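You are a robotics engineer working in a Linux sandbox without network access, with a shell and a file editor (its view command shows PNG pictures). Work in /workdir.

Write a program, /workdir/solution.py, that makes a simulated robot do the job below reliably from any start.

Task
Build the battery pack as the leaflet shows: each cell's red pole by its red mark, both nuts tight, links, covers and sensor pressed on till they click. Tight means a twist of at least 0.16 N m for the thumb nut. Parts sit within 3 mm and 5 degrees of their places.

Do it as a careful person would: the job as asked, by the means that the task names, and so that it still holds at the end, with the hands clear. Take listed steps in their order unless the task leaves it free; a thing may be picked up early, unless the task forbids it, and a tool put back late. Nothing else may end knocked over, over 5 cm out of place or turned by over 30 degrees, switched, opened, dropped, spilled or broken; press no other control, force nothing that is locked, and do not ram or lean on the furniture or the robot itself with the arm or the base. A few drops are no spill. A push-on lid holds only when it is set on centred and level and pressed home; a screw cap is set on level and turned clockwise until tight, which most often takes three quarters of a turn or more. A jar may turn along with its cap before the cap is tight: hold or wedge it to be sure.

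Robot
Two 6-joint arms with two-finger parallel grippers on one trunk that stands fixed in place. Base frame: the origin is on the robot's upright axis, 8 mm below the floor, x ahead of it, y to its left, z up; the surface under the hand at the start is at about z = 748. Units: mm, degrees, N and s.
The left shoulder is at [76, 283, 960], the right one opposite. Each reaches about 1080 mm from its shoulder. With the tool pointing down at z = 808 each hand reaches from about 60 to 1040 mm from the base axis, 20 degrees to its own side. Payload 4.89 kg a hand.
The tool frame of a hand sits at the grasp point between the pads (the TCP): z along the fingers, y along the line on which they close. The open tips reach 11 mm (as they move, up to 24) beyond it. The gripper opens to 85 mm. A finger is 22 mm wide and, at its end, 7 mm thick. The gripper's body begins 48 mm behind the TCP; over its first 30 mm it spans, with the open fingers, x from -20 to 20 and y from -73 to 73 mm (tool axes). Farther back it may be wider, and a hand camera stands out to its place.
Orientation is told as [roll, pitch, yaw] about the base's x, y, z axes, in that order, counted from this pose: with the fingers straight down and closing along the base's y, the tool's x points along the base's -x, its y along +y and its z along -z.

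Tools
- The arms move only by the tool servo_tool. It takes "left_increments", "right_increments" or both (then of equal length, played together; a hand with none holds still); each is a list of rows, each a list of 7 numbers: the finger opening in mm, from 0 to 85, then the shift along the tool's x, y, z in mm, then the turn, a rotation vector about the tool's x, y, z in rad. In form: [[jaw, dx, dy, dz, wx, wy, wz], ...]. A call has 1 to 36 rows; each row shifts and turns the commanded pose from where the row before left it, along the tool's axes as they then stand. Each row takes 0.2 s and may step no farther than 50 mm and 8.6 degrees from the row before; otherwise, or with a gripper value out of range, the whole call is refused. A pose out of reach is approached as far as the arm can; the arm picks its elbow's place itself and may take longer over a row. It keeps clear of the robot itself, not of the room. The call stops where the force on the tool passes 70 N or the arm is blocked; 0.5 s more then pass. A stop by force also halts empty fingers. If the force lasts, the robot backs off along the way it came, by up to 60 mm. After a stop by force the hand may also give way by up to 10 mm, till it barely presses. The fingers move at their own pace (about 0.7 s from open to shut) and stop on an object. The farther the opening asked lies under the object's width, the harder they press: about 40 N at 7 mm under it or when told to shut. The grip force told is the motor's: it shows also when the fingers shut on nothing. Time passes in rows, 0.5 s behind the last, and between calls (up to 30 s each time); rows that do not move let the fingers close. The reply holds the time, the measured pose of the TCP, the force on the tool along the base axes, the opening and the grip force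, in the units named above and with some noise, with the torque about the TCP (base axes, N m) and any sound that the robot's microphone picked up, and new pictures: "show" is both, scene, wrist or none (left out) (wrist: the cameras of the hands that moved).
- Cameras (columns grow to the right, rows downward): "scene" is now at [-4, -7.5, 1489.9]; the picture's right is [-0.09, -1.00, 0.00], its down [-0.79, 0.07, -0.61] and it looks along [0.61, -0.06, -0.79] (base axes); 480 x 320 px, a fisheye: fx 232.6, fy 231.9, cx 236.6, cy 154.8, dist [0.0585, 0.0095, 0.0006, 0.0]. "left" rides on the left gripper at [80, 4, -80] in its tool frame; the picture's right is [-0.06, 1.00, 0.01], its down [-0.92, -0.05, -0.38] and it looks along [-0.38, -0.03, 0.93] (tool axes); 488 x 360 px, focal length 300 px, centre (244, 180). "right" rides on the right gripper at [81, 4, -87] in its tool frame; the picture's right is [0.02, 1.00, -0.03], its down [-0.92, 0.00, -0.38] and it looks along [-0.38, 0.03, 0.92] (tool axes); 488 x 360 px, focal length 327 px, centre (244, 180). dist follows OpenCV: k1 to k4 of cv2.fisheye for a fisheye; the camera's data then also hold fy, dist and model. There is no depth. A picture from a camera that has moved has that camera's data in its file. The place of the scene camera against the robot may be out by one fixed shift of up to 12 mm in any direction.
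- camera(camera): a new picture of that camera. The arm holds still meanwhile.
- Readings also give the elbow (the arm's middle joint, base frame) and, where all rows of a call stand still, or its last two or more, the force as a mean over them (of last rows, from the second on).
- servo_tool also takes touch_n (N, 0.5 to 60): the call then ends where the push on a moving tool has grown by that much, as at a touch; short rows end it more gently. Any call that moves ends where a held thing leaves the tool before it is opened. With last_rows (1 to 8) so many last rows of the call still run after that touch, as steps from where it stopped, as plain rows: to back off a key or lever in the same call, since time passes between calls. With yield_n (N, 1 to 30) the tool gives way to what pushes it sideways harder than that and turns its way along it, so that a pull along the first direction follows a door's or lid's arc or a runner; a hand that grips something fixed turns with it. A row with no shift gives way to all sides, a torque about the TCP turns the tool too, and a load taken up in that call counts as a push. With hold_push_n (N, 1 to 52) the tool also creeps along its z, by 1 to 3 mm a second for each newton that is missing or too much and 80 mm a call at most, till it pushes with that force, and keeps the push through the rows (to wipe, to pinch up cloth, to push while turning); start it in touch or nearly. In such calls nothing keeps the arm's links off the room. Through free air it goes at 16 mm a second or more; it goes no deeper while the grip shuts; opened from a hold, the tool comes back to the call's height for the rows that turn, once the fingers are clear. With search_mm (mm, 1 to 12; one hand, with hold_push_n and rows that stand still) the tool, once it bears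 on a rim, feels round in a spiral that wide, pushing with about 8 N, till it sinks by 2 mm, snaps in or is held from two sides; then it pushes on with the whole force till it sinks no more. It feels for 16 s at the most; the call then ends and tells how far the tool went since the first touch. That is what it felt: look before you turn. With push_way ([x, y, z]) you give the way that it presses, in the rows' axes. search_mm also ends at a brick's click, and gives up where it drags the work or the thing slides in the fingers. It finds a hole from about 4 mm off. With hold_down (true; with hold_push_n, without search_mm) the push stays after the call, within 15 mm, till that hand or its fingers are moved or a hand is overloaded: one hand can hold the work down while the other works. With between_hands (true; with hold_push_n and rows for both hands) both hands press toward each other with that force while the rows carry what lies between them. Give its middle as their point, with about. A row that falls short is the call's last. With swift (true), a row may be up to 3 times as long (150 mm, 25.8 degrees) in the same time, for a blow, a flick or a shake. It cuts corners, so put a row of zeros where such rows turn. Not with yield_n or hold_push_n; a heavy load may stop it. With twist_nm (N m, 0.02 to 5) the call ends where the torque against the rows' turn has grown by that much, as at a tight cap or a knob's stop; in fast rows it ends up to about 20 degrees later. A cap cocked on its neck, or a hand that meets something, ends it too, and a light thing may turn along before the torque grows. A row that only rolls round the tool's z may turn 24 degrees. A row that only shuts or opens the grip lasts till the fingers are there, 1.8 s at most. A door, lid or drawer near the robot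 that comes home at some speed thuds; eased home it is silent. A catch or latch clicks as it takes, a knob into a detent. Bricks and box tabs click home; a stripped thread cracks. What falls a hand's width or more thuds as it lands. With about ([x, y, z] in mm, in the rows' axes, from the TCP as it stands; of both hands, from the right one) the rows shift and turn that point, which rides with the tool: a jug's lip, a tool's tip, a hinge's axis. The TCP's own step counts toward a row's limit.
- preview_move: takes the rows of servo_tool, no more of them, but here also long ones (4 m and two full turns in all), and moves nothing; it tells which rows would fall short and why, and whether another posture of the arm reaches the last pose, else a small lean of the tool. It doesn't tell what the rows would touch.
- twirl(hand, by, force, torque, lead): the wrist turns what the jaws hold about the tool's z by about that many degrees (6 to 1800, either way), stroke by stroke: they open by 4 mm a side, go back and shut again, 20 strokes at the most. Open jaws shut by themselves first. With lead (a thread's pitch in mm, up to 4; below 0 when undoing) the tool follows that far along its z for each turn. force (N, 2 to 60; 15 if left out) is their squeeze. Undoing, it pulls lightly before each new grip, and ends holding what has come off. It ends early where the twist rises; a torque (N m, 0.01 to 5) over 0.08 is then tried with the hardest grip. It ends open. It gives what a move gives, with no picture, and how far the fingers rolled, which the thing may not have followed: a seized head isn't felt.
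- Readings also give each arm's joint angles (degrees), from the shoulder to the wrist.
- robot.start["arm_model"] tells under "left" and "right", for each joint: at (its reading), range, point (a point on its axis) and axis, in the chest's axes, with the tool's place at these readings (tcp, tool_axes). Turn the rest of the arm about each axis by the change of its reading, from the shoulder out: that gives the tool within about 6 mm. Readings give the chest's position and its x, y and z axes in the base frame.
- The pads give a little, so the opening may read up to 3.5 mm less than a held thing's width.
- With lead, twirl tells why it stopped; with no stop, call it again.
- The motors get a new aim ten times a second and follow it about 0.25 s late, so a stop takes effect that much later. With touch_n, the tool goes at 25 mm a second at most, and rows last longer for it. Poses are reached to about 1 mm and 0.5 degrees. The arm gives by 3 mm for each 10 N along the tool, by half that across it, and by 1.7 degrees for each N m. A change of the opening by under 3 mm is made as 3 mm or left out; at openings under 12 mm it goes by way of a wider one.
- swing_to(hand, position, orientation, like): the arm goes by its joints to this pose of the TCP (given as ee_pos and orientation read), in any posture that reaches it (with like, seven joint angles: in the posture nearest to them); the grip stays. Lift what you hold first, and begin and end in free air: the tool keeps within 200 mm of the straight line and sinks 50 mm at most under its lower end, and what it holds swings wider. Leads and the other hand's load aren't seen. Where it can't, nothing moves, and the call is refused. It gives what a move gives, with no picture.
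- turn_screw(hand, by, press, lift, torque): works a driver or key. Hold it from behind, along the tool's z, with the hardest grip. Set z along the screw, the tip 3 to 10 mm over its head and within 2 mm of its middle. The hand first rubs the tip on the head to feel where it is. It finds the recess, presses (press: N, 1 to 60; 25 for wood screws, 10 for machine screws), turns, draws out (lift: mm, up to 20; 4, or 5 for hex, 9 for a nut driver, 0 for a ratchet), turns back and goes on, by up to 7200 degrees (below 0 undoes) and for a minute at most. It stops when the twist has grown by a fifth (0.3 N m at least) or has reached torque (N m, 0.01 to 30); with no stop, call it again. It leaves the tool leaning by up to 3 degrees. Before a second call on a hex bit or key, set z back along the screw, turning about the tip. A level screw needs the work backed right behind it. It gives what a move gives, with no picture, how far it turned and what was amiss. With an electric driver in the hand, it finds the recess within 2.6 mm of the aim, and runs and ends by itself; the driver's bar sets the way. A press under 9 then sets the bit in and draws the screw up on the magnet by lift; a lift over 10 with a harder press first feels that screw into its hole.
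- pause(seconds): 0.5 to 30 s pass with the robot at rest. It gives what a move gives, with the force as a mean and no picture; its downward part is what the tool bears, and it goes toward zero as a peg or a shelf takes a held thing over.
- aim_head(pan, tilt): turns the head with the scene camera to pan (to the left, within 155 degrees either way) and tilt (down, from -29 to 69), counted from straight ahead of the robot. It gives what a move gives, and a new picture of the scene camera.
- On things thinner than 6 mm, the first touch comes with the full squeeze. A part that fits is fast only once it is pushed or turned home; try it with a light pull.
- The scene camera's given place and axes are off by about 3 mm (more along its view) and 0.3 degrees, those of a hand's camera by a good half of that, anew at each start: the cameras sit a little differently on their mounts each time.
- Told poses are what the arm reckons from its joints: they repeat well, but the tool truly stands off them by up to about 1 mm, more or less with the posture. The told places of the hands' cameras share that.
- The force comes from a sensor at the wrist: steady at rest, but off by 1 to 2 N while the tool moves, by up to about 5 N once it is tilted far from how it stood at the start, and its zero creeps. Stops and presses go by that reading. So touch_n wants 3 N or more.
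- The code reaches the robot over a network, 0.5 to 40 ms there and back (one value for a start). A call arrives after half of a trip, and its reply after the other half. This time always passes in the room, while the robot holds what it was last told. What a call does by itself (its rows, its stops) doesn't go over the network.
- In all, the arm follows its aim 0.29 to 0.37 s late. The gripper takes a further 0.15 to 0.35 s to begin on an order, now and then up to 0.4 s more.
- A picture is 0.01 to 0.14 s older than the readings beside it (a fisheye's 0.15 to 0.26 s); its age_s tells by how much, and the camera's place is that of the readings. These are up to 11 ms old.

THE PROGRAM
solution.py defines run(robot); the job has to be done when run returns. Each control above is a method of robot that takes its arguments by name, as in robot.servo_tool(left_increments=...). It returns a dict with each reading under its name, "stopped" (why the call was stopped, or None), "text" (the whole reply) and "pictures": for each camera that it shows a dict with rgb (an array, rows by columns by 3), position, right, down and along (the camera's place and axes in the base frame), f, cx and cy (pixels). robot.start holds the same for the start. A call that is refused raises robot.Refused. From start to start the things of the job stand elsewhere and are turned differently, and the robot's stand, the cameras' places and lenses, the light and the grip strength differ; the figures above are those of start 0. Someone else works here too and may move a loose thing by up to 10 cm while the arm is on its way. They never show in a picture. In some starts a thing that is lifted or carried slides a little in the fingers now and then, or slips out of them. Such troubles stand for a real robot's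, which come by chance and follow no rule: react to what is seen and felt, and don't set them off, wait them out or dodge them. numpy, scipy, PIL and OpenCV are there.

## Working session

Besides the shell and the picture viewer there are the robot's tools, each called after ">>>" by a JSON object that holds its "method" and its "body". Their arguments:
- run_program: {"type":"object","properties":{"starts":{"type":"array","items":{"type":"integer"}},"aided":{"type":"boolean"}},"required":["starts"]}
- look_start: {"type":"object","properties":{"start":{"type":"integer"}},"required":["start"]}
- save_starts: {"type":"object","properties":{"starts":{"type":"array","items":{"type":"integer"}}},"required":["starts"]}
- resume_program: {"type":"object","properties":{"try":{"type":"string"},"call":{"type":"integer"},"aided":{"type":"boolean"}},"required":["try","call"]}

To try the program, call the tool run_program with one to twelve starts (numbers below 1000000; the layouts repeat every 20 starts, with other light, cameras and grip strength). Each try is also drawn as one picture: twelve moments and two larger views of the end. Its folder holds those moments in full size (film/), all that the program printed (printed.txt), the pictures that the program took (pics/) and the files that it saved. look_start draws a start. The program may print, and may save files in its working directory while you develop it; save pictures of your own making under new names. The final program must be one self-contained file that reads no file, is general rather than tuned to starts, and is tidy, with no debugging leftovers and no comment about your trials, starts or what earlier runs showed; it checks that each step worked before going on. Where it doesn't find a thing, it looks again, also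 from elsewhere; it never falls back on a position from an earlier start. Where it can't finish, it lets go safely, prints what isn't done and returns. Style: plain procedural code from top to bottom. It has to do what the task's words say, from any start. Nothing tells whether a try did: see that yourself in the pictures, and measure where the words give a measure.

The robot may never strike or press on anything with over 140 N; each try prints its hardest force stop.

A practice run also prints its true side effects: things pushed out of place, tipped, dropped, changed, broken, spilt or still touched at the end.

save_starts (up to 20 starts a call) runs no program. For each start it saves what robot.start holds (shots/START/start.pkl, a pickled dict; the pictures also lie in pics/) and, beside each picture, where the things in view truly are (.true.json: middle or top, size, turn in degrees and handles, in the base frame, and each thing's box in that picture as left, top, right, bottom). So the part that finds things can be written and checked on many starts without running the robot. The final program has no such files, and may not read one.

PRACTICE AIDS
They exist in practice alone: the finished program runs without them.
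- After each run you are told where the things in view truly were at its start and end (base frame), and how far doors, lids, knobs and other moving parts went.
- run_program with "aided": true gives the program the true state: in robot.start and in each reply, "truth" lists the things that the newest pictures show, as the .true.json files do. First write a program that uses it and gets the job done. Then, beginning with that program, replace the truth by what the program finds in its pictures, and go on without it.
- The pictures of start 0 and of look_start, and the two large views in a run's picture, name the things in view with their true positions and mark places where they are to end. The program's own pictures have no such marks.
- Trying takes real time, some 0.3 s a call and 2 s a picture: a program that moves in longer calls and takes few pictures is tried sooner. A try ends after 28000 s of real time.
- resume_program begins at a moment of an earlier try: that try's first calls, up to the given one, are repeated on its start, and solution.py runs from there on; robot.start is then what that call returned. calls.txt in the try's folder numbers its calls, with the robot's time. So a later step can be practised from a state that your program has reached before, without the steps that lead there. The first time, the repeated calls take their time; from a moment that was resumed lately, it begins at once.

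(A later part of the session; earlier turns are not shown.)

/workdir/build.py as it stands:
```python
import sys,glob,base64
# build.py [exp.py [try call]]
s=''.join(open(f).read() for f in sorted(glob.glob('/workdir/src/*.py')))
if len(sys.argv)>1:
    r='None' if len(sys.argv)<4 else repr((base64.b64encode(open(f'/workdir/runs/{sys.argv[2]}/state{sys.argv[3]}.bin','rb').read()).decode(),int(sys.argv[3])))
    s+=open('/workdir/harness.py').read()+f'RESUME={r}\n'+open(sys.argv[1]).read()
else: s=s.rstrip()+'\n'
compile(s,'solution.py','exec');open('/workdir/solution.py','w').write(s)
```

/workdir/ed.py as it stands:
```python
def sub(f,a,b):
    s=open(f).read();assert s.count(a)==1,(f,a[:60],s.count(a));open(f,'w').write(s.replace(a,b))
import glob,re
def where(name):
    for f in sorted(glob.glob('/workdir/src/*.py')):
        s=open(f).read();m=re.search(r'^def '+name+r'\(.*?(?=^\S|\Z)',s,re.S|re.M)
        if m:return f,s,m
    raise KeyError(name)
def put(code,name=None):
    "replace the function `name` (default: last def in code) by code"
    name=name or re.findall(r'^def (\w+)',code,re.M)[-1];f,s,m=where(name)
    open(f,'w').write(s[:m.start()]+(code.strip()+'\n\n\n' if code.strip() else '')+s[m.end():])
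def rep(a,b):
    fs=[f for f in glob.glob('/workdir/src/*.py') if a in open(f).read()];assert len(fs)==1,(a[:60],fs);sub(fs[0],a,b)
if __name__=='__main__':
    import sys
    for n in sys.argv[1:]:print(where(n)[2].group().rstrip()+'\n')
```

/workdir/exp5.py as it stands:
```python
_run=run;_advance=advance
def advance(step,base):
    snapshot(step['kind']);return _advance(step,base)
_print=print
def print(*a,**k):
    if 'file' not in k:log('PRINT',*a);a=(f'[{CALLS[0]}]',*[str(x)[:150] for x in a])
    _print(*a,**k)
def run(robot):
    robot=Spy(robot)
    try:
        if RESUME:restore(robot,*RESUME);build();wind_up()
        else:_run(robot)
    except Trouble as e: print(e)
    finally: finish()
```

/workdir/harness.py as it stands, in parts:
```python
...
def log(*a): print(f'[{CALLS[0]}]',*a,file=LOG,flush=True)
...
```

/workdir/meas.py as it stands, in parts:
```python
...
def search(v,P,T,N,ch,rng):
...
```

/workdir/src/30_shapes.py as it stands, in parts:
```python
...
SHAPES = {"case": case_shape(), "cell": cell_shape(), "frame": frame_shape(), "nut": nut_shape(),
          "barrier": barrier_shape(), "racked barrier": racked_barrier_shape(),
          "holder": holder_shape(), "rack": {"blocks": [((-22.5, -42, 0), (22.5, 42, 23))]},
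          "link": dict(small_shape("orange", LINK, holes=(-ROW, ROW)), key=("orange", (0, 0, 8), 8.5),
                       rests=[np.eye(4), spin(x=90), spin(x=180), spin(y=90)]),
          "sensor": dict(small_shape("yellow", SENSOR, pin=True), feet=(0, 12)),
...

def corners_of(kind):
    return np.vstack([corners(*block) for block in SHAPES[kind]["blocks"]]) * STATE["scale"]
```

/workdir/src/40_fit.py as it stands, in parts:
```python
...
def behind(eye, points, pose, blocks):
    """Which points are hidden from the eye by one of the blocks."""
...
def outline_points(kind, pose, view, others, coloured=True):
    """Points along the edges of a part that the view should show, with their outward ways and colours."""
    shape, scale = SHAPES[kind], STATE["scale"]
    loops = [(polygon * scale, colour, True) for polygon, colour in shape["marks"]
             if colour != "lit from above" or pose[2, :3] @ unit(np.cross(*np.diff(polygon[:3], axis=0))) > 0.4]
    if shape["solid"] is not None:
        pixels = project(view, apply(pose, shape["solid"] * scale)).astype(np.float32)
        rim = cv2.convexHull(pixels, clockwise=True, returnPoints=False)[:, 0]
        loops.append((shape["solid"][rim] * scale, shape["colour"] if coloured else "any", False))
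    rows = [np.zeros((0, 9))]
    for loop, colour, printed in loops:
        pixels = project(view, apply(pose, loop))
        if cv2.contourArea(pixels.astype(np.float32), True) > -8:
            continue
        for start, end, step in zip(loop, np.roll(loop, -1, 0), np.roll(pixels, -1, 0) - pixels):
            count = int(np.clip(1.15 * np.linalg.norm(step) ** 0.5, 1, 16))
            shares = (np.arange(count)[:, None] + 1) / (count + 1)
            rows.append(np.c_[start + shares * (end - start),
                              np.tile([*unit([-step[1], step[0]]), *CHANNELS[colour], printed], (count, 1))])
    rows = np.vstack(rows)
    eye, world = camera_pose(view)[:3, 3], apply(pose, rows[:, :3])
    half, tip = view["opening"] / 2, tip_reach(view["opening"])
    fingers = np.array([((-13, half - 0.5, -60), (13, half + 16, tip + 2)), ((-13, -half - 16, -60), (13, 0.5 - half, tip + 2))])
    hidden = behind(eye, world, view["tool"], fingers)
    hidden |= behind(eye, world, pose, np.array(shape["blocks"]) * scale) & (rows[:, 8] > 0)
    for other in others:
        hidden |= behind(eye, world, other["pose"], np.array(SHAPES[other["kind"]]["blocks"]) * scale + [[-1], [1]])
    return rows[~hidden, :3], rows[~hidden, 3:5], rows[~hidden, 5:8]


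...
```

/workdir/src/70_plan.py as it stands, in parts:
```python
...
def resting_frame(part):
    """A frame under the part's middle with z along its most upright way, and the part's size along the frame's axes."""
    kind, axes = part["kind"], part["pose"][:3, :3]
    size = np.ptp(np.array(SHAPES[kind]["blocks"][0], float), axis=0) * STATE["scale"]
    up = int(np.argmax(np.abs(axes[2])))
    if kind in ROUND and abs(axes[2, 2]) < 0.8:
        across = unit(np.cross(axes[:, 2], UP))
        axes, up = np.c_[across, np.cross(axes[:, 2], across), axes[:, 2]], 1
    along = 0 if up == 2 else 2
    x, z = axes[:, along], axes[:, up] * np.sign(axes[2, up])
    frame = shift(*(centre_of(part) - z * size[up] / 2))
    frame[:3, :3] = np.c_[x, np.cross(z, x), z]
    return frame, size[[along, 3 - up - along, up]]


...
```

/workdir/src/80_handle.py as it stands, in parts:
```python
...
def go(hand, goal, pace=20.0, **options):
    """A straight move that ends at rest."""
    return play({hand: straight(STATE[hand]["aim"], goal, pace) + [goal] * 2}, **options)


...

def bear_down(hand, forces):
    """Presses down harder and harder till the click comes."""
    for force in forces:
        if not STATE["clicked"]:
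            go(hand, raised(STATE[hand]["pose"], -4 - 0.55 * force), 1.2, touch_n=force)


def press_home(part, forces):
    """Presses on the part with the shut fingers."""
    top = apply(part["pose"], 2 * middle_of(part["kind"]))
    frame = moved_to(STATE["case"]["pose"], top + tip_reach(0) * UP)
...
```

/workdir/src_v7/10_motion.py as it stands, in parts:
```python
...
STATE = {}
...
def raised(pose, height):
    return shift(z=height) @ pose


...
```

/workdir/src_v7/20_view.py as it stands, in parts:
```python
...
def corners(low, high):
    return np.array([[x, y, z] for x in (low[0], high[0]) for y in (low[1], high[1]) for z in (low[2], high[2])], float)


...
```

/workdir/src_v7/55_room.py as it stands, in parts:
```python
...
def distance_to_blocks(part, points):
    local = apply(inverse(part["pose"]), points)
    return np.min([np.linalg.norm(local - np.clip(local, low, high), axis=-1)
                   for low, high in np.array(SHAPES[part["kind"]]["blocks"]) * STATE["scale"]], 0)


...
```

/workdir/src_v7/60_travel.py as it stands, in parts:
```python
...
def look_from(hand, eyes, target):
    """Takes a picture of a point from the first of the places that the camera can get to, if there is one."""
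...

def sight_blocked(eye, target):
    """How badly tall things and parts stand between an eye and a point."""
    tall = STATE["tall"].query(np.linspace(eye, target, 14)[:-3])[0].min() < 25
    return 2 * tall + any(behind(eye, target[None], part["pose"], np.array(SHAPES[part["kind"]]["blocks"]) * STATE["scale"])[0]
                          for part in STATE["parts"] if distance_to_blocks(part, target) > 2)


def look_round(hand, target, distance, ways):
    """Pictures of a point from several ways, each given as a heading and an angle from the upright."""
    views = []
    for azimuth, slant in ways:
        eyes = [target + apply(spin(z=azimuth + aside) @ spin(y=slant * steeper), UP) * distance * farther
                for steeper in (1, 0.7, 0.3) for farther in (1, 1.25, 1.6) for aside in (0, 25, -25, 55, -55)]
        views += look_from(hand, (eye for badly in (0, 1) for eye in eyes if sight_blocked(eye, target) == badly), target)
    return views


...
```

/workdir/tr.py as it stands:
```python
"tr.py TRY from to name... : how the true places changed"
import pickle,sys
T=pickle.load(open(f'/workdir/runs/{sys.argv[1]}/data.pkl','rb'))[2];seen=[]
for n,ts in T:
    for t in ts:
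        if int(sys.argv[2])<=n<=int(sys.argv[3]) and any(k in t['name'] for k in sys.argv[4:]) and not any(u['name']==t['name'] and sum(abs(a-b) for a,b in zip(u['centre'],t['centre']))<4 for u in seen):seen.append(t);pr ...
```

```bash
cd /workdir && python - <<'E'
from ed import *
put('''
def sight_blocked(eye, target):
    """How badly tall things and parts stand between an eye and a point."""
    tall = STATE["tall"].query(np.linspace(eye, target, 14)[:-3])[0].min() < 25
    return 2 * tall + any(behind(eye, target[None], part["pose"], blocks_of(part["kind"]))[0]
                          for part in STATE["parts"] if distance_to_blocks(part, target) > 2)
''')
put('''
def blocks_of(kind):
    """The boxes that make up a part, each as its low and its high corner."""
    return np.array(SHAPES[kind]["blocks"], float) * STATE["scale"]


def middle_of(kind):
    return blocks_of(kind)[:2 if kind == "case" else 1].mean((0, 1))
''')
put('''
def corners_of(kind):
    return np.vstack([corners(*block) for block in blocks_of(kind)])
''')
rep('''for low, high in np.array(SHAPES[part["kind"]]["blocks"]) * STATE["scale"]], 0)''','''for low, high in blocks_of(part["kind"])], 0)''')
rep('''np.array(shape["blocks"]) * scale)''','''blocks_of(kind))''')
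rep('''np.array(SHAPES[other["kind"]]["blocks"]) * scale +''','''blocks_of(other["kind"]) +''')
rep('''np.ptp(np.array(SHAPES[kind]["blocks"][0], float), axis=0) * STATE["scale"]''','''np.ptp(blocks_of(kind)[0], axis=0)''')
rep('''        views += look_from(hand, (eye for badly in (0, 1) for eye in eyes if sight_blocked(eye, target) == badly), target)
''','''        clearest_first = (eye for badly in (0, 1) for eye in eyes if sight_blocked(eye, target) == badly)
        views += look_from(hand, clearest_first, target)
''')
E
python wrap.py go | sed -n '/-----/,$p'; grep -n '"blocks"\]' src/*.py; awk 'length>120' src/*.py | wc -l; python build.py exp5.py; cat harness.py
```

```text
-----
src/30_shapes.py:197:    return np.array(SHAPES[kind]["blocks"], float) * STATE["scale"]
0

# ================= development harness =================
import pickle,zlib,base64,sys,traceback
np.set_printoptions(precision=2,suppress=True,linewidth=200)
LOG=open('log.txt','w');CALLS=[0];LIMIT=[1000];FITS=[];VIEWS={};TRUTH=[]
def log(*a): print(f'[{CALLS[0]}]',*a,file=LOG,flush=True)
def bare(v): return {k:v[k] for k in('hand','told','f','centre','tool','opening','n')}
class Spy:
    def __init__(s,r): s.r=r;s.start=r.start;s.Refused=r.Refused
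    def __getattr__(s,name):
        def call(**k):
            assert CALLS[0]<LIMIT[0],'call limit';r=getattr(s.r,name)(**k);CALLS[0]+=1
            who='>'.join(f.name for f in traceback.extract_stack()[-5:-1] if f.name not in('play','run','stay','go','wrapped'))
            h=k.get('hand') or [h for h in HANDS if h+'_increments' in k][0]
            extra=[l for l in r['text'].split('\n') if l.strip() and not l.startswith(('left_','right_','chest','head pan','time_s','truth','left joints','right joints','stopped in','stops so far','hardest press'))]
            log(who,h[0],len(k.get(h+'_increments',[])),{a:b for a,b in k.items() if 'incre' not in a and a!='hand'} or '',f"t={r.get('time_s')}",r.get(h+'_ee_pos'),'F',r.get(h+'_ft_force'),'T',r.get(h+'_wrist_torque'),'w',r.get(h+'_grip_width'),r.get(h+'_grip_force'),'STOP:'+str(r['stopped'])[:90] if r.get('stopped') else '',' / '.join(extra)[:400])
            if r.get('truth'):TRUTH.append((CALLS[0],[{a:t[a] for a in('name','centre','yaw','tilt','foot_top_z') if a in t} for t in r['truth']]))
            return r
        return call
_make_view=make_view
def make_view(hand,p):
    v=_make_view(hand,p);v['n']=CALLS[0];VIEWS[(CALLS[0],hand)]=dict(bare(v),png=cv2.imencode('.png',v['rgb'])[1]);return v
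_fit_edges=fit_edges
def fit_edges(kind,pose,views,doubt,others=(),axes=None,**k):
    p,q=_fit_edges(kind,pose,views,doubt,others,axes,**k);who=sys._getframe(1).f_code.co_name
    if who not in('new_parts','how_it_lies','measure_hold','<genexpr>','weighed','<listcomp>','where_expected'):
        A=shift(*apply(pose,middle_of(kind))) if axes is None else axes;d=inverse(A)@p@inverse(pose)@A
        log('  fit',who,kind,'on_edge %.2f'%q,'moved',d[:3,3],turn_of(d),'at',p[:3,3],'yaw %.1f tilt %.1f'%(heading(p[:,0]),angle_between(p[:3,2],UP)))
        FITS.append(dict(n=CALLS[0],who=who,kind=kind,before=pose,pose=p,q=q,views=[(v['n'],v['hand']) for v in views],others=[{'kind':o['kind'],'pose':o['pose']} for o in others]))
    return p,q
_mh=measure_hold
def measure_hold(hand,*a):
    S=STATE[hand];b=S['pose']@S['hold'];r=_mh(hand,*a);p=S['pose']@S['hold'];A=S['pose']@shift(z=15);k=S['load']['kind'];q=_fit_edges(k,p,[S['view']],[.01]*6,reaches=(2,))[1]
    log('  fit hold',k,'on_edge %.2f'%q,'moved',change_of(inverse(A)@p@inverse(b)@A),'at',p[:3,3])
    FITS.append(dict(n=CALLS[0],who='hold',kind=k,before=b,pose=p,q=q,views=[(S['view']['n'],hand)],others=[]));return r
_how=how_it_lies
def how_it_lies(kind,middle,views,others):
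    p,q,l=_how(kind,middle,views,others);log('  lies',kind,'on_edge %.2f lead %.2f'%(q,l),'at',p[:3,3],'z axis',p[:3,2])
    FITS.append(dict(n=CALLS[0],who='lies',kind=kind,before=shift(*middle),pose=p,q=q,views=[(v['n'],v['hand']) for v in views],others=[{'kind':o['kind'],'pose':o['pose'],'fitted':o.get('fitted')} for o in others]));return p,q,l
_where=where_expected
def where_expected(part,views):
    p,q=_where(part,views);log('  where',part['kind'],'on_edge %.2f'%q,'moved',(p-part['pose'])[:3,3],'at',p[:3,3],'yaw %.1f tilt %.1f'%(heading(p[:,0]),angle_between(p[:3,2],UP)))
    FITS.append(dict(n=CALLS[0],who='where',kind=part['kind'],before=part['pose'],pose=p,q=q,views=[(v['n'],v['hand']) for v in views],others=[{'kind':o['kind'],'pose':o['pose']} for o in all_but(part)]));return p,q
_new=new_parts
def new_parts(kind,views,low,high,fallen=False):
    r=_new(kind,views,low,high,fallen);log('  new',kind,*[f"{np.round(centre_of(p)).astype(int)}{p['score']:.2f}" for p in r[:5]]);return r
_plan=make_plan
def make_plan(part,base,seat):
    p=_plan(part,base,seat);log('  plan',part['kind'],p.get('hand'),'lean %.0f'%angle_between(p.get('pose',DOWNWARD)[:3,2],-UP),'fuss %.0f'%p.get('fuss',0),'cost %.0f'%p['cost'],p.get('base',{}).get('kind','table'),p.get('goal',np.eye(4))[:3,3]);return p
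def packed():
    S={k:v for k,v in STATE.items() if k not in('robot','first views')}
    for h in HANDS:S[h]={k:v for k,v in S[h].items() if k!='view'}
    for k in('tall','low'):S[k]=np.round(S[k].data*2).astype(np.int16)
    return zlib.compress(pickle.dumps(S))
def snapshot(tag=''):
    open(f'state{CALLS[0]}.bin','wb').write(packed());log('=== snapshot',tag)
def restore(robot,blob,n):
    S=pickle.loads(zlib.decompress(base64.b64decode(blob)));STATE.update({'first views':[],'stock':[],'clicked':False,'safe_level':0,'dice':np.random.default_rng(0),**S},robot=robot);CALLS[0]=n
    for k in('tall','low'):STATE[k]=cKDTree(S[k]/2)
    note(robot.start)
def finish():
    pickle.dump((VIEWS,FITS,TRUTH,packed()),open('data.pkl','wb'))
_free_way=free_way
def free_way(hand,goal):
    p=_free_way(hand,goal)
    if not p:log('  NOWAY',hand,STATE[hand]['aim'][:3,3],goal[:3,3])
    else:
        room=clearance(hand,np.array(p),STATE[hand]['opening'] if STATE[hand]['load'] else STATE[hand]['jaw'])
        if room.min()<min(room[0],room[-1],18)-2.5 or room.min()<4:log('  TIGHTWAY',hand,'room %.0f %.0f %.0f'%(room[0],room.min(),room[-1]),p[room.argmin()][:3,3])
    return p
```

>>> {"method": "run_program", "body": {"starts": [204,226,227,220,228,229,231,237], "aided": true}}

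```text
start 204: the program ran to its end; ended at 1964 s after 501 calls; force stops 0; side effects: none; picture: runs/043_start204/film.png
truly, at the start (base frame, mm): prismatic cell middle [622.0, 100.0, 785.0], turned 111.0 degrees; prismatic cell middle [722.0, 60.0, 785.0], turned 172.0 degrees; prismatic cell middle [611.0, 217.0, 785.0], turned -71.0 degrees; prismatic cell middle [686.0, 388.0, 785.0], turned 50.0 degrees; heat barrier middle [819.0, 198.0, 776.0], turned -95.0 degrees; heat barrier middle [815.0, 155.0, 776.0], turned -95.0 degrees; heat barrier middle [811.0, 114.0, 776.0], turned -95.0 degrees; top frame middle [547.0, -280.0, 745.0], turned -107.0 degrees; thumb nut middle [693.0, -256.0, 749.0], turned -115.0 degrees; thumb nut middle [798.0, -278.0, 749.0], turned 130.0 degrees; cell link middle [864.0, -286.0, 749.0], turned 23.0 degrees; cell link middle [869.0, -380.0, 749.0], turned -5.0 degrees; cell link middle [790.0, -502.0, 749.0], turned -107.0 degrees; pole cover middle [750.0, -424.0, 750.0], turned 102.0 degrees; pole cover middle [893.0, -434.0, 750.0], turned 60.0 degrees; temperature sensor middle [859.0, -87.0, 748.0], turned 25.0 degrees
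truly, at the end (base frame, mm): prismatic cell middle [684.0, -129.0, 789.0], turned -95.0 degrees; prismatic cell middle [689.0, -69.0, 789.0], turned -95.0 degrees; prismatic cell middle [686.0, -99.0, 789.0], turned 85.0 degrees; prismatic cell middle [681.0, -159.0, 789.0], turned 85.0 degrees; heat barrier middle [682.0, -144.0, 782.0], turned -95.0 degrees; heat barrier middle [685.0, -114.0, 782.0], turned -95.0 degrees; heat barrier middle [687.0, -85.0, 782.0], turned -95.0 degrees; top frame middle [685.0, -114.0, 820.0], turned -95.0 degrees; thumb nut middle [691.0, -39.0, 830.0], turned -66.0 degrees; thumb nut middle [678.0, -190.0, 830.0], turned 112.0 degrees; cell link middle [702.0, -86.0, 831.0], turned 85.0 degrees; cell link middle [697.0, -146.0, 831.0], turned -95.0 degrees; cell link middle [670.0, -113.0, 831.0], turned 84.0 degrees; pole cover middle [674.0, -68.0, 833.0], turned 174.0 degrees; pole cover middle [666.0, -158.0, 833.0], turned -156.0 degrees; temperature sensor middle [700.0, -116.0, 831.0], turned 92.0 degrees
[501] the pack is built

start 226: the program ran to its end; ended at 2043 s after 546 calls; force stops 0; side effects: none; picture: runs/043_start226/film.png
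truly, at the start (base frame, mm): prismatic cell middle [718.0, 179.0, 790.0], turned -20.0 degrees; prismatic cell middle [773.0, 167.0, 790.0], turned 150.0 degrees; prismatic cell middle [558.0, 204.0, 790.0], turned 83.0 degrees; prismatic cell middle [671.0, 330.0, 790.0], turned -2.0 degrees; heat barrier middle [860.0, 313.0, 780.0], turned -94.0 degrees; heat barrier middle [857.0, 271.0, 780.0], turned -94.0 degrees; heat barrier middle [854.0, 228.0, 780.0], turned -94.0 degrees; top frame middle [624.0, -222.0, 750.0], turned -73.0 degrees; thumb nut middle [902.0, -278.0, 754.0], turned -88.0 degrees; cell link middle [928.0, -343.0, 753.0], turned -60.0 degrees; cell link middle [823.0, -42.0, 753.0], turned -63.0 degrees; cell link middle [747.0, -309.0, 753.0], turned -158.0 degrees; pole cover middle [883.0, -238.0, 754.0], turned -25.0 degrees; pole cover middle [838.0, -143.0, 754.0], turned -47.0 degrees; temperature sensor middle [863.0, -61.0, 766.0], turned -94.0 degrees; pack case middle [732.0, -1.0, 790.0], turned -94.0 degrees
truly, at the end (base frame, mm): prismatic cell middle [731.0, -16.0, 793.0], turned -94.0 degrees; prismatic cell middle [735.0, 44.0, 793.0], turned -94.0 degrees; prismatic cell middle [733.0, 14.0, 793.0], turned 86.0 degrees; prismatic cell middle [729.0, -46.0, 793.0], turned 86.0 degrees; top frame middle [732.0, -1.0, 824.0], turned -94.0 degrees; thumb nut middle [737.0, 74.0, 834.0], turned -50.0 degrees; thumb nut middle [726.0, -77.0, 834.0], turned -171.0 degrees; cell link middle [717.0, 0.0, 835.0], turned 85.0 degrees; cell link middle [749.0, 28.0, 835.0], turned 86.0 degrees; cell link middle [745.0, -31.0, 835.0], turned -94.0 degrees; pole cover middle [721.0, 45.0, 837.0], turned -156.0 degrees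; pole cover middle [714.0, -44.0, 837.0], turned -157.0 degrees; temperature sensor middle [747.0, -2.0, 835.0], turned 95.0 degrees
[147] frame: the fingers met something on their way to it
[546] the pack is built

start 227: the program ran to its end; ended at 1864 s after 470 calls; force stops 0; side effects: none; picture: runs/043_start227/film.png
truly, at the start (base frame, mm): prismatic cell middle [535.0, 69.0, 775.0], turned 19.0 degrees; prismatic cell middle [620.0, 267.0, 775.0], turned -62.0 degrees; prismatic cell middle [573.0, 294.0, 775.0], turned 137.0 degrees; prismatic cell middle [623.0, 507.0, 775.0], turned -140.0 degrees; heat barrier middle [758.0, 395.0, 766.0], turned -87.0 degrees; heat barrier middle [760.0, 355.0, 766.0], turned -87.0 degrees; heat barrier middle [763.0, 313.0, 766.0], turned -87.0 degrees; top frame middle [539.0, -162.0, 735.0], turned -51.0 degrees; thumb nut middle [690.0, -46.0, 739.0], turned -124.0 degrees; thumb nut middle [813.0, -212.0, 739.0], turned 30.0 degrees; cell link middle [799.0, -94.0, 739.0], turned 32.0 degrees; cell link middle [826.0, -150.0, 739.0], turned -50.0 degrees; cell link middle [744.0, -144.0, 739.0], turned 48.0 degrees; pole cover middle [859.0, -254.0, 740.0], turned -176.0 degrees; pole cover middle [712.0, -206.0, 740.0], turned -137.0 degrees; temperature sensor middle [779.0, -42.0, 738.0], turned 58.0 degrees
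truly, at the end (base frame, mm): prismatic cell middle [670.0, 113.0, 779.0], turned -87.0 degrees; prismatic cell middle [673.0, 53.0, 779.0], turned -87.0 degrees; prismatic cell middle [671.0, 83.0, 779.0], turned 94.0 degrees; prismatic cell middle [675.0, 23.0, 779.0], turned 93.0 degrees; top frame middle [673.0, 68.0, 810.0], turned -87.0 degrees; thumb nut middle [667.0, 143.0, 820.0], turned 164.0 degrees; thumb nut middle [676.0, -8.0, 820.0], turned 10.0 degrees; cell link middle [686.0, 99.0, 821.0], turned 93.0 degrees; cell link middle [658.0, 68.0, 821.0], turned 93.0 degrees; cell link middle [689.0, 40.0, 821.0], turned 93.0 degrees; pole cover middle [655.0, 112.0, 822.0], turned 155.0 degrees; pole cover middle [660.0, 23.0, 822.0], turned -177.0 degrees; temperature sensor middle [687.0, 69.0, 821.0], turned 152.0 degrees
[234] nut: it is not where it was
[470] the pack is built

start 220: the program ran to its end; ended at 2362 s after 575 calls; force stops 0; side effects: none; picture: runs/043_start220/film.png
truly, at the start (base frame, mm): prismatic cell middle [713.0, 130.0, 793.0], turned -71.0 degrees; prismatic cell middle [473.0, 89.0, 793.0], turned -116.0 degrees; prismatic cell middle [702.0, 271.0, 793.0], turned 66.0 degrees; prismatic cell middle [607.0, 364.0, 793.0], turned 93.0 degrees; heat barrier middle [773.0, 305.0, 783.0], turned -86.0 degrees; heat barrier middle [776.0, 261.0, 783.0], turned -86.0 degrees; heat barrier middle [779.0, 217.0, 783.0], turned -86.0 degrees; top frame middle [581.0, -174.0, 751.0], turned -105.0 degrees; thumb nut middle [679.0, -181.0, 755.0], turned -115.0 degrees; thumb nut middle [782.0, -239.0, 755.0], turned 26.0 degrees; cell link middle [771.0, -99.0, 755.0], turned -91.0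 degrees; cell link middle [834.0, -200.0, 755.0], turned 140.0 degrees; cell link middle [911.0, -336.0, 755.0], turned 111.0 degrees; pole cover middle [807.0, -370.0, 756.0], turned 135.0 degrees; temperature sensor middle [868.0, -28.0, 754.0], turned -58.0 degrees; paper towel roll middle [638.0, -437.0, 863.0], turned -131.0 degrees
truly, at the end (base frame, mm): prismatic cell middle [686.0, 23.0, 797.0], turned -86.0 degrees; prismatic cell middle [690.0, -40.0, 797.0], turned -86.0 degrees; prismatic cell middle [688.0, -9.0, 797.0], turned 94.0 degrees; prismatic cell middle [692.0, -72.0, 797.0], turned 94.0 degrees; heat barrier middle [689.0, -25.0, 789.0], turned -86.0 degrees; top frame middle [689.0, -25.0, 830.0], turned -87.0 degrees; thumb nut middle [684.0, 55.0, 840.0], turned 36.0 degrees; thumb nut middle [694.0, -104.0, 840.0], turned 102.0 degrees; cell link middle [703.0, 7.0, 842.0], turned -87.0 degrees; cell link middle [706.0, -56.0, 842.0], turned 93.0 degrees; cell link middle [673.0, -26.0, 842.0], turned 93.0 degrees; pole cover middle [671.0, 21.0, 843.0], turned -150.0 degrees; pole cover middle [676.0, -73.0, 843.0], turned 155.0 degrees; temperature sensor middle [705.0, -24.0, 842.0], turned 164.0 degrees
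[353] link: it is not where it was
[575] the pack is built

start 228: the program ran to its end; ended at 2084 s after 523 calls; force stops 0; side effects: none; picture: runs/043_start228/film.png
truly, at the start (base frame, mm): prismatic cell middle [950.0, -94.0, 779.0], turned 74.0 degrees; prismatic cell middle [782.0, -40.0, 779.0], turned 164.0 degrees; prismatic cell middle [1002.0, -228.0, 779.0], turned 79.0 degrees; prismatic cell middle [897.0, -296.0, 779.0], turned 12.0 degrees; heat barrier middle [769.0, -249.0, 769.0], turned 95.0 degrees; heat barrier middle [766.0, -205.0, 769.0], turned 95.0 degrees; heat barrier middle [762.0, -161.0, 769.0], turned 95.0 degrees; top frame middle [891.0, 302.0, 746.0], turned 108.0 degrees; thumb nut middle [774.0, 222.0, 741.0], turned -121.0 degrees; thumb nut middle [661.0, 97.0, 741.0], turned 65.0 degrees; cell link middle [634.0, 163.0, 740.0], turned 1.0 degrees; cell link middle [757.0, 352.0, 740.0], turned -139.0 degrees; cell link middle [584.0, 378.0, 740.0], turned -23.0 degrees; pole cover middle [738.0, 217.0, 743.0], turned 75.0 degrees; pole cover middle [677.0, 289.0, 741.0], turned -29.0 degrees; temperature sensor middle [709.0, 88.0, 744.0], turned -118.0 degrees
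truly, at the end (base frame, mm): prismatic cell middle [845.0, 99.0, 782.0], turned 95.0 degrees; prismatic cell middle [842.0, 130.0, 782.0], turned -85.0 degrees; heat barrier middle [844.0, 115.0, 775.0], turned 95.0 degrees; heat barrier middle [846.0, 84.0, 775.0], turned 95.0 degrees; heat barrier middle [849.0, 52.0, 775.0], turned 95.0 degrees; top frame middle [846.0, 84.0, 815.0], turned 95.0 degrees; thumb nut middle [853.0, 4.0, 826.0], turned -174.0 degrees; thumb nut middle [839.0, 163.0, 826.0], turned -13.0 degrees; cell link middle [833.0, 51.0, 827.0], turned 95.0 degrees; cell link middle [827.0, 114.0, 827.0], turned 94.0 degrees; cell link middle [861.0, 85.0, 827.0], turned 95.0 degrees; pole cover middle [865.0, 38.0, 828.0], turned 107.0 degrees; temperature sensor middle [830.0, 83.0, 827.0], turned -115.0 degrees
[185] frame: the fingers stand 43.5 mm apart, which does not fit the part
[197] frame: the fingers stand 44.5 mm apart, which does not fit the part
[207] frame: the fingers stand 43.2 mm apart, which does not fit the part
[523] the pack is built

start 229: the program ran to its end; ended at 2137 s after 533 calls; force stops 1, the hardest at 72 N; side effects: none; picture: runs/043_start229/film.png
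truly, at the start (base frame, mm): prismatic cell middle [606.0, 115.0, 790.0], turned -158.0 degrees; prismatic cell middle [804.0, 46.0, 790.0], turned -77.0 degrees; prismatic cell middle [692.0, 181.0, 790.0], turned -134.0 degrees; prismatic cell middle [686.0, 262.0, 790.0], turned 104.0 degrees; heat barrier middle [835.0, 231.0, 780.0], turned -96.0 degrees; heat barrier middle [831.0, 191.0, 780.0], turned -96.0 degrees; heat barrier middle [826.0, 147.0, 780.0], turned -96.0 degrees; top frame middle [657.0, -345.0, 763.0], turned -101.0 degrees; thumb nut middle [772.0, -149.0, 754.0], turned 116.0 degrees; thumb nut middle [850.0, -181.0, 754.0], turned 133.0 degrees; cell link middle [764.0, -278.0, 753.0], turned -47.0 degrees; cell link middle [808.0, -402.0, 753.0], turned -91.0 degrees; cell link middle [958.0, -323.0, 753.0], turned -98.0 degrees; pole cover middle [835.0, -323.0, 756.0], turned -75.0 degrees; pole cover middle [723.0, -424.0, 754.0], turned -72.0 degrees; temperature sensor middle [766.0, -30.0, 752.0], turned -125.0 degrees
truly, at the end (base frame, mm): prismatic cell middle [694.0, -91.0, 793.0], turned -96.0 degrees; prismatic cell middle [701.0, -31.0, 793.0], turned -96.0 degrees; prismatic cell middle [697.0, -61.0, 793.0], turned 84.0 degrees; prismatic cell middle [692.0, -120.0, 793.0], turned 84.0 degrees; top frame middle [697.0, -75.0, 825.0], turned -96.0 degrees; thumb nut middle [704.0, -1.0, 834.0], turned -29.0 degrees; thumb nut middle [687.0, -151.0, 834.0], turned -17.0 degrees; cell link middle [715.0, -47.0, 836.0], turned 84.0 degrees; cell link middle [708.0, -107.0, 836.0], turned -96.0 degrees; cell link middle [682.0, -74.0, 836.0], turned 84.0 degrees; pole cover middle [687.0, -29.0, 837.0], turned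 -119.0 degrees; pole cover middle [677.0, -118.0, 837.0], turned 173.0 degrees; temperature sensor middle [712.0, -77.0, 836.0], turned -177.0 degrees
[436] sensor: the fingers met something on their way to it
[533] the pack is built

start 231: the program ran to its end; ended at 2045 s after 511 calls; force stops 0; side effects: none; picture: runs/043_start231/film.png
truly, at the start (base frame, mm): prismatic cell middle [452.0, 90.0, 785.0], turned -108.0 degrees; prismatic cell middle [594.0, 173.0, 785.0], turned 27.0 degrees; prismatic cell middle [476.0, 196.0, 785.0], turned 99.0 degrees; prismatic cell middle [408.0, 266.0, 785.0], turned 14.0 degrees; heat barrier middle [643.0, 340.0, 776.0], turned -87.0 degrees; heat barrier middle [645.0, 295.0, 776.0], turned -87.0 degrees; heat barrier middle [648.0, 251.0, 776.0], turned -87.0 degrees; top frame middle [473.0, -261.0, 743.0], turned -76.0 degrees; thumb nut middle [478.0, -57.0, 747.0], turned 13.0 degrees; thumb nut middle [700.0, -219.0, 747.0], turned 118.0 degrees; cell link middle [677.0, -149.0, 747.0], turned -128.0 degrees; cell link middle [742.0, -181.0, 748.0], turned -85.0 degrees; cell link middle [786.0, -237.0, 747.0], turned -82.0 degrees; pole cover middle [620.0, -333.0, 748.0], turned 13.0 degrees; pole cover middle [684.0, -383.0, 748.0], turned -9.0 degrees; temperature sensor middle [636.0, -26.0, 746.0], turned -102.0 degrees
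truly, at the end (base frame, mm): prismatic cell middle [554.0, 58.0, 789.0], turned -87.0 degrees; prismatic cell middle [558.0, -5.0, 789.0], turned -87.0 degrees; prismatic cell middle [556.0, 27.0, 789.0], turned 93.0 degrees; prismatic cell middle [559.0, -37.0, 789.0], turned 93.0 degrees; heat barrier middle [558.0, -21.0, 781.0], turned -87.0 degrees; heat barrier middle [557.0, 10.0, 781.0], turned -87.0 degrees; heat barrier middle [555.0, 42.0, 781.0], turned -87.0 degrees; top frame middle [557.0, 11.0, 823.0], turned -87.0 degrees; thumb nut middle [552.0, 91.0, 833.0], turned 133.0 degrees; thumb nut middle [561.0, -70.0, 833.0], turned -169.0 degrees; cell link middle [571.0, 43.0, 834.0], turned -87.0 degrees; cell link middle [575.0, -20.0, 834.0], turned -87.0 degrees; cell link middle [541.0, 10.0, 834.0], turned -87.0 degrees; pole cover middle [539.0, 57.0, 836.0], turned -177.0 degrees; pole cover middle [544.0, -38.0, 836.0], turned -152.0 degrees; temperature sensor middle [573.0, 12.0, 834.0], turned 156.0 degrees
[358] link: it has slipped out of the fingers
[511] the pack is built

start 237: the program ran to its end; ended at 1821 s after 452 calls; force stops 0; side effects: none; picture: runs/043_start237/film.png
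truly, at the start (base frame, mm): prismatic cell middle [657.0, 24.0, 791.0], turned 105.0 degrees; prismatic cell middle [483.0, 193.0, 791.0], turned -71.0 degrees; prismatic cell middle [533.0, 278.0, 791.0], turned 107.0 degrees; prismatic cell middle [517.0, 404.0, 791.0], turned -12.0 degrees; heat barrier middle [666.0, 293.0, 782.0], turned -91.0 degrees; heat barrier middle [666.0, 250.0, 782.0], turned -91.0 degrees; heat barrier middle [665.0, 206.0, 782.0], turned -91.0 degrees; top frame middle [442.0, -190.0, 750.0], turned -88.0 degrees; thumb nut middle [634.0, -68.0, 754.0], turned 74.0 degrees; thumb nut middle [628.0, -225.0, 754.0], turned 89.0 degrees; cell link middle [763.0, -91.0, 754.0], turned 27.0 degrees; cell link middle [766.0, -171.0, 755.0], turned -64.0 degrees; cell link middle [684.0, -382.0, 754.0], turned -91.0 degrees; pole cover middle [674.0, -296.0, 755.0], turned 31.0 degrees; pole cover middle [787.0, -324.0, 755.0], turned 38.0 degrees; temperature sensor middle [590.0, -169.0, 753.0], turned -167.0 degrees
truly, at the end (base frame, mm): prismatic cell middle [558.0, 18.0, 795.0], turned -91.0 degrees; prismatic cell middle [558.0, -44.0, 795.0], turned -91.0 degrees; prismatic cell middle [558.0, -13.0, 795.0], turned 89.0 degrees; prismatic cell middle [556.0, -76.0, 795.0], turned 89.0 degrees; heat barrier middle [558.0, -29.0, 788.0], turned -91.0 degrees; top frame middle [558.0, -29.0, 828.0], turned -91.0 degrees; thumb nut middle [559.0, 50.0, 838.0], turned -120.0 degrees; thumb nut middle [557.0, -107.0, 838.0], turned -68.0 degrees; cell link middle [574.0, 2.0, 839.0], turned -91.0 degrees; cell link middle [573.0, -60.0, 839.0], turned 89.0 degrees; cell link middle [542.0, -29.0, 839.0], turned -91.0 degrees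; pole cover middle [543.0, 18.0, 841.0], turned -91.0 degrees; pole cover middle [542.0, -75.0, 841.0], turned 179.0 degrees; temperature sensor middle [573.0, -29.0, 839.0], turned -1.0 degrees
[306] link: it is not where it was
[452] the pack is built
```

```bash
cd /workdir && grep -n -i "force on the tool\|overload\|70 N" runs/043_start229/log.txt | cut -c1-330 | head; grep -h "leant\|thud\|crack" runs/043_*/log.txt | cut -c1-60,200-420 | head; ls runs/043_start229 | grep -v state | tr '\n' ' '
```

```text
70:[49] carry>insert l 31 {'touch_n': 4} t=244.8 [697.9, -46.8, 820.9] F [0.4, 0.5, 0.6] T [-0.08, 0.05, 0.01] w 3.1 48.9 STOP:stopped in row 29 (left hand): the force on the tool changed by as much as was asked; the  
92:[63] carry>insert l 31 {'touch_n': 4} t=301.9 [694.6, -76.4, 820.9] F [0.3, 0.3, 0.7] T [-0.07, 0.03, 0.0] w 3.1 48.7 STOP:stopped in row 30 (left hand): the force on the tool changed by as much as was asked; the  
114:[77] carry>insert l 31 {'touch_n': 4} t=359.8 [690.7, -106.6, 821.0] F [0.4, 0.4, 0.2] T [-0.06, 0.06, 0.01] w 3.1 48.9 STOP:stopped in row 29 (left hand): the force on the tool changed by as much as was asked; the  
135:[91] carry>insert l 20 {'touch_n': 4} t=422.1 [699.8, -32.5, 817.3] F [0.6, 0.4, -1.8] T [-0.07, 0.07, 0.01] w 50.4 54.3 STOP:stopped in row 17 (left hand): the force on the tool changed by as much as was asked; the  
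160:[109] carry>insert l 20 {'touch_n': 4} t=493.1 [692.7, -92.4, 821.6] F [0.2, -0.1, -2.1] T [0.01, 0.02, 0.01] w 50.4 53.9 STOP:stopped in row 16 (left hand): the force on the tool changed by as much as was asked; the  
181:[123] carry>insert l 20 {'touch_n': 4} t=557.8 [696.6, -62.0, 817.6] F [0.9, 0.4, -1.7] T [-0.11, 0.12, 0.01] w 50.4 54.0 STOP:stopped in row 18 (left hand): the force on the tool changed by as much as was asked; the  
206:[141] carry>insert l 20 {'touch_n': 4} t=622.0 [689.6, -121.5, 817.3] F [0.7, -0.4, -2.2] T [-0.06, 0.12, 0.03] w 50.4 53.6 STOP:stopped in row 18 (left hand): the force on the tool changed by as much as was asked; the  
228:[156] carry>insert r 20 {'touch_n': 4} t=676.8 [695.0, -76.3, 843.6] F [1.4, -0.8, 0.2] T [0.12, 0.19, 0.02] w 52.5 54.2 STOP:stopped in row 17 (right hand): the force on the tool changed by as much as was asked; the 
250:[170] carry>insert r 14 {'touch_n': 4} t=730.1 [703.4, -1.0, 860.3] F [0.8, 0.6, 0.2] T [-0.03, 0.12, 0.02] w 22.1 53.4 STOP:stopped in row 7 (right hand): the force on the tool changed by as much as was asked; the  
331:[243] carry>insert r 14 {'touch_n': 4} t=963.7 [686.9, -151.5, 859.6] F [0.0, -2.3, -2.6] T [-0.06, 0.0, 0.01] w 20.8 53.9 STOP:stopped in row 6 (right hand): the force on the tool changed by as much as was asked; the  
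[358] insert>travel>follow r 36  t=1403.0 [665.6, -131.7, 91 is now th heard: thud
calls.txt data.pkl film film.png log.txt pics printed.txt solution.py 
```

```bash
cd /workdir && grep -n "plan frame\|PRINT\|lies frame\|where frame" runs/043_start228/log.txt | head -24 | cut -c1-170; python tr.py 043_start228 170 225 'top frame' | head -20
```

```text
260:[182]   where frame on_edge 0.92 moved [-1.07  1.09 -3.68] at [890.53 300.59 743.4 ] yaw 107.7 tilt 20.6
261:[182]   plan frame left lean 9 fuss 37 cost 215 table [680.   -37.64 733.97]
266:[185] PRINT frame: the fingers stand 43.5 mm apart, which does not fit the part
274:[191]   lies frame on_edge 0.36 lead 0.58 at [901.98 304.45 737.08] z axis [0. 0. 1.]
278:[194]   lies frame on_edge 0.92 lead 1.16 at [900.88 304.09 741.29] z axis [0.26 0.09 0.96]
279:[194]   plan frame left lean 5 fuss 33 cost 211 table [680.   -37.64 733.97]
284:[197] PRINT frame: the fingers stand 44.5 mm apart, which does not fit the part
292:[203]   lies frame on_edge 0.93 lead 1.13 at [903.58 304.95 740.97] z axis [0.24 0.09 0.97]
293:[203]   plan frame left lean 3 fuss 39 cost 217 table [680.   -37.64 733.97]
299:[207] PRINT frame: the fingers stand 43.2 mm apart, which does not fit the part
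307:[213]   lies frame on_edge 0.92 lead 1.18 at [912.89 307.97 733.5 ] z axis [0. 0. 1.]
308:[213]   plan frame left lean 10 fuss 25 cost 84 case [847.03  81.77 812.29]
333:[230]   where frame on_edge 0.88 moved [ 0.13 -0.11  0.8 ] at [846.97  81.7  812.77] yaw 95.0 tilt 0.0
406:[295]   where frame on_edge 0.88 moved [-0.31  0.27  0.11] at [846.76  81.73 812.88] yaw 94.8 tilt 0.0
494:[375]   where frame on_edge 0.89 moved [ 0.27 -0.41 -0.1 ] at [847.08  81.47 812.77] yaw 94.8 tilt 0.0
526:[398]   where frame on_edge 0.87 moved [ 0.02  0.02 -0.17] at [847.21  81.54 812.64] yaw 94.7 tilt 0.0
567:[426]   where frame on_edge 0.88 moved [-0.88 -0.05  0.44] at [846.52  81.7  813.14] yaw 95.2 tilt 0.0
614:[458]   where frame on_edge 0.89 moved [ 0.51  0.03 -0.05] at [846.58  81.78 813.06] yaw 95.1 tilt 0.0
653:[485]   where frame on_edge 0.88 moved [ 0.17 -0.1   0.16] at [846.77  81.63 813.22] yaw 95.0 tilt 0.0
688:[510]   where frame on_edge 0.88 moved [-1.11  0.46 -0.04] at [845.7   82.78 813.15] yaw 94.8 tilt 0.0
706:[523] PRINT the pack is built
170 top frame [891.0, 302.0, 746.0] 108.0 21
185 top frame [901.0, 305.0, 744.0] 109.0 16
197 top frame [903.0, 306.0, 743.0] 110.0 15
207 top frame [911.0, 309.0, 736.0] 109.0 0
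220 top frame [912.0, 309.0, 766.0] 109.0 0
221 top frame [847.0, 83.0, 851.0] 95.0 0
222 top frame [847.0, 83.0, 835.0] 95.0 0
223 top frame [847.0, 83.0, 816.0] 95.0 0
```

```bash
cd /workdir && grep "STOP" runs/043_start229/log.txt | grep -v "as much as was asked\|torque" | cut -c1-420; grep "bear_down" runs/043_start229/log.txt | sed -e 's/STOP.*the  */ /' | cut -c1-190 | tail -12
```

```text
[521] advance>bear_down r 14 {'touch_n': 56} t=2081.3 [687.3, -28.5, 851.7] F [-2.0, 0.5, 5.4] T [-0.19, 0.18, 0.02] w 14.8 53.5 STOP:stopped in row 13 (right hand): the force on the tool passed its limit at 72 N (the readin 
[401] advance>bear_down l 12 {'touch_n': 14} t=1564.1 [707.6, -107.0, 854.7] F [0.2, 0.2, 0.3] T [-0.06, -0.01, 0.01] w 13.3 53.4  c heard: snap
[485] advance>bear_down r 12 {'touch_n': 14} t=1932.8 [711.6, -77.6, 868.5] F [-0.1, 0.9, 1.5] T [-0.12, -0.07, 0.03] w 10.9 53.7  heard: snap
[500] advance>bear_down r 12 {'touch_n': 14} t=1994.8 [657.9, -116.4, 856.4] F [-0.5, 1.8, 3.2] T [-0.28, -0.13, -0.21] w 14.8 53.6  
[501] advance>bear_down r 19 {'touch_n': 28} t=1998.7 [657.5, -116.3, 855.9] F [-2.6, 1.8, 2.5] T [-0.25, 0.0, -0.21] w 14.8 54.0  
[502] advance>bear_down r 25 {'touch_n': 42} t=2003.5 [657.8, -116.3, 852.6] F [-3.8, 2.3, 4.3] T [-0.22, 0.0, -0.18] w 14.8 53.2  heard: snap
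[518] advance>bear_down r 12 {'touch_n': 14} t=2069.2 [686.3, -28.9, 858.3] F [0.3, 1.4, 1.3] T [-0.2, 0.06, 0.01] w 14.8 53.3  
[519] advance>bear_down r 19 {'touch_n': 28} t=2072.6 [686.7, -28.6, 858.1] F [-0.3, 0.7, 3.0] T [-0.12, 0.1, 0.02] w 14.8 54.2  
[520] advance>bear_down r 25 {'touch_n': 42} t=2078.2 [687.0, -28.4, 851.5] F [-5.2, -1.2, 42.5] T [-0.32, 0.35, 0.03] w 14.8 54.0  
[521] advance>bear_down r 14 {'touch_n': 56} t=2081.3 [687.3, -28.5, 851.7] F [-2.0, 0.5, 5.4] T [-0.19, 0.18, 0.02] w 14.8 53.5  readin 
[530] press_home>bear_down r 20 {'touch_n': 30} t=2124.1 [687.4, -28.7, 871.7] F [0.0, 0.4, 2.5] T [-0.14, 0.16, 0.03] w 0.0 44.1  
[531] press_home>bear_down r 26 {'touch_n': 45} t=2128.8 [688.7, -28.6, 870.2] F [1.3, 1.0, 3.4] T [-0.16, 0.2, 0.01] w 0.0 44.3  heard: snap
```

```bash
cd /workdir && python - <<'E'
from ed import *
put('''
def bear_down(hand, forces):
    """Presses down harder and harder, easing off in between, till the click comes or the fingers slide by."""
    side, level = STATE[hand], STATE[hand]["pose"][2, 3]
    for force in forces:
        if STATE["clicked"] or side["pose"][2, 3] < level - 5:
            break
        if not go(hand, raised(side["pose"], -4 - 0.55 * force), 1.2, touch_n=force)["stopped"]:
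            go(hand, side["pose"], 6)
''')
E
python - <<'E'
import glob,re,collections
# how far does the hand sink from first touch, before the press that clicks?
rows=[]
for f in sorted(glob.glob('/workdir/runs/0[34]*/log.txt')):
    last=None;seq=[];kind=None
    for l in open(f):
        if '=== snapshot' in l:kind=l.split('snapshot')[1].strip()
        m=re.search(r't=[\d.]+ \[([-\d.]+), ([-\d.]+), ([-\d.]+)\] F \[[-\d.]+, [-\d.]+, ([-\d.]+)\]',l)
        if not m:continue
        z=float(m[3])
        if 'bear_down' in l:seq.append((int(re.search(r"touch_n': (\d+)",l)[1]),round(last-z,1),'S' if 'snap' in l else '', '' if 'STOP' in l else 'nostop%s'%m[4]))
        else:
            if seq:rows.append((f.split('/')[3],kind,seq));seq=[]
            last=z
print(len(rows),collections.Counter((k,s[-1][0],s[-1][2]) for _,k,s in rows))
for r in rows:
    if any(x[1]>3.5 and not x[2] or x[3] for x in r[2]) or not r[2][-1][2]:print(r)
E
python build.py exp5.py
```

```text
322 Counter({('link', 14, 'S'): 78, ('link', 28, 'S'): 36, ('link', 42, 'S'): 29, ('sensor', 14, 'S'): 21, ('red cover', 28, 'S'): 21, ('red cover', 14, 'S'): 19, ('black cover', 14, 'S'): 17, ('black cover', 28, 'S'): 16, ('sensor', 28, 'S'): 13, ('black cover', 42, 'S'): 12, ('red cover', 42, 'S'): 11, ('sensor', 42, 'S'): 6, ('sensor', 56, 'S'): 6, ('black cover', 56, ''): 5, ('red cover', 56, ''): 5, ('red cover', 45, 'S'): 4, ('link', 30, 'S'): 4, ('black cover', 45, 'S'): 4, ('link', 56, 'S'): 3, ('sensor', 56, ''): 3, ('link', 56, ''): 2, ('sensor', 45, 'S'): 2, ('black cover', 30, 'S'): 2, ('link', 45, 'S'): 1, ('black cover', 56, 'S'): 1, ('sensor', 30, 'S'): 1})
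('030_start15', 'black cover', [(14, 0.2, '', ''), (28, 0.5, '', ''), (42, 1.2, '', ''), (56, 2.7, '', '')])
('031_start13', 'red cover', [(14, 0.2, '', ''), (28, 0.6, '', ''), (42, 10.1, '', 'nostop41.6'), (56, 11.3, '', '')])
('031_start13', 'red cover', [(14, 0.1, '', ''), (28, 0.4, '', ''), (42, 1.3, '', ''), (56, 3.0, '', '')])
('031_start8', 'link', [(14, 0.1, '', ''), (28, 0.2, '', ''), (42, 0.3, '', ''), (56, 0.3, '', '')])
('032_start31', 'red cover', [(14, 0.1, '', ''), (28, 0.4, '', ''), (42, 1.1, '', ''), (56, 2.3, '', '')])
('032_start34', 'sensor', [(14, 0.0, '', ''), (28, 0.1, '', ''), (42, 1.1, '', ''), (56, 1.1, '', '')])
('032_start34', 'black cover', [(14, 0.1, '', ''), (28, 0.3, '', ''), (42, 1.3, '', ''), (56, 2.9, '', '')])
('033_start22', 'link', [(14, 6.5, '', ''), (28, 7.9, 'S', '')])
('033_start28', 'link', [(14, 0.0, '', ''), (28, 0.0, '', ''), (42, 2.2, 'S', 'nostop40.6')])
('034_start108', 'red cover', [(14, 0.1, '', ''), (28, 0.2, '', ''), (42, 0.2, '', ''), (56, 0.6, '', '')])
('034_start108', 'black cover', [(14, 0.0, '', ''), (28, 0.0, '', ''), (42, 6.5, '', 'nostop36.2'), (56, 7.5, '', 'nostop58.7')])
('038_start143', 'red cover', [(14, 0.1, '', ''), (28, 0.5, '', ''), (42, 1.1, '', ''), (56, 2.9, '', '')])
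('038_start143', 'black cover', [(14, 0.1, '', ''), (28, 0.4, '', ''), (42, 1.3, '', ''), (56, 2.5, '', '')])
('039_start137', 'link', [(14, 1.0, '', ''), (28, 1.0, '', ''), (42, 1.0, '', ''), (56, 1.7, '', '')])
('039_start137', 'sensor', [(14, 0.0, '', ''), (28, 0.0, '', ''), (42, 0.9, '', ''), (56, 0.9, '', '')])
('043_start228', 'sensor', [(14, 0.0, '', ''), (28, 0.1, '', ''), (42, 0.1, '', ''), (56, 0.1, '', '')])
('043_start229', 'black cover', [(14, 0.0, '', ''), (28, 0.2, '', ''), (42, 6.8, '', 'nostop42.5'), (56, 6.6, '', '')])
```

```bash
cd /workdir && python build.py && wc -l solution.py && grep -n -i "truth\|open(\|pickle\|print(" solution.py && python - <<'E'
import ast,collections
s=open('/workdir/solution.py').read();t=ast.parse(s)
names=collections.Counter(n.id for n in ast.walk(t) if isinstance(n,ast.Name) and isinstance(n.ctx,ast.Load))
print('unused top',[n.name for n in t.body if isinstance(n,ast.FunctionDef) and not names[n.name]],[x.id for n in t.body if isinstance(n,ast.Assign) for x in ast.walk(n) if isinstance(x,ast.Name) and isinstance(x.ctx,ast.Store) and not names[x.id]])
import builtins
g={};exec(s,g)
for f in t.body:
    if isinstance(f,ast.FunctionDef):
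        st={n.id for n in ast.walk(f) if isinstance(n,ast.Name) and isinstance(n.ctx,ast.Store)}|{a.arg for a in ast.walk(f) if isinstance(a,ast.arg)}|{n.name for n in ast.walk(f) if isinstance(n,(ast.FunctionDef,ast.ExceptHandler)) and n is not f and n.name}
        ld={n.id for n in ast.walk(f) if isinstance(n,ast.Name) and isinstance(n.ctx,ast.Load)}
        if st-ld-{'_'}:print(f.name,'unused',st-ld-{'_'})
        if ld-st-set(g)-set(dir(builtins)):print(f.name,'undefined',ld-st-set(g)-set(dir(builtins)))
E
cp -r src src_v8
```

```text
2026 solution.py
772:        if not mere_print(part, others) and not in_mid_air(part, STATE["parts"]) and all(
784:def mere_print(part, others):
829:    odd = 0.12 * (resting_frame(part)[0][2, 2] < 0.995) + (mere_print(part, others) or in_mid_air(part, others))
1997:                    print(f"{step['kind']}: {trouble}")
2011:            print(trouble)
2013:    print("not done: " + ", ".join(missing) if missing else "the pack is built")
2025:        print(trouble)
unused top ['run'] []
case_shape unused {'points'}
```

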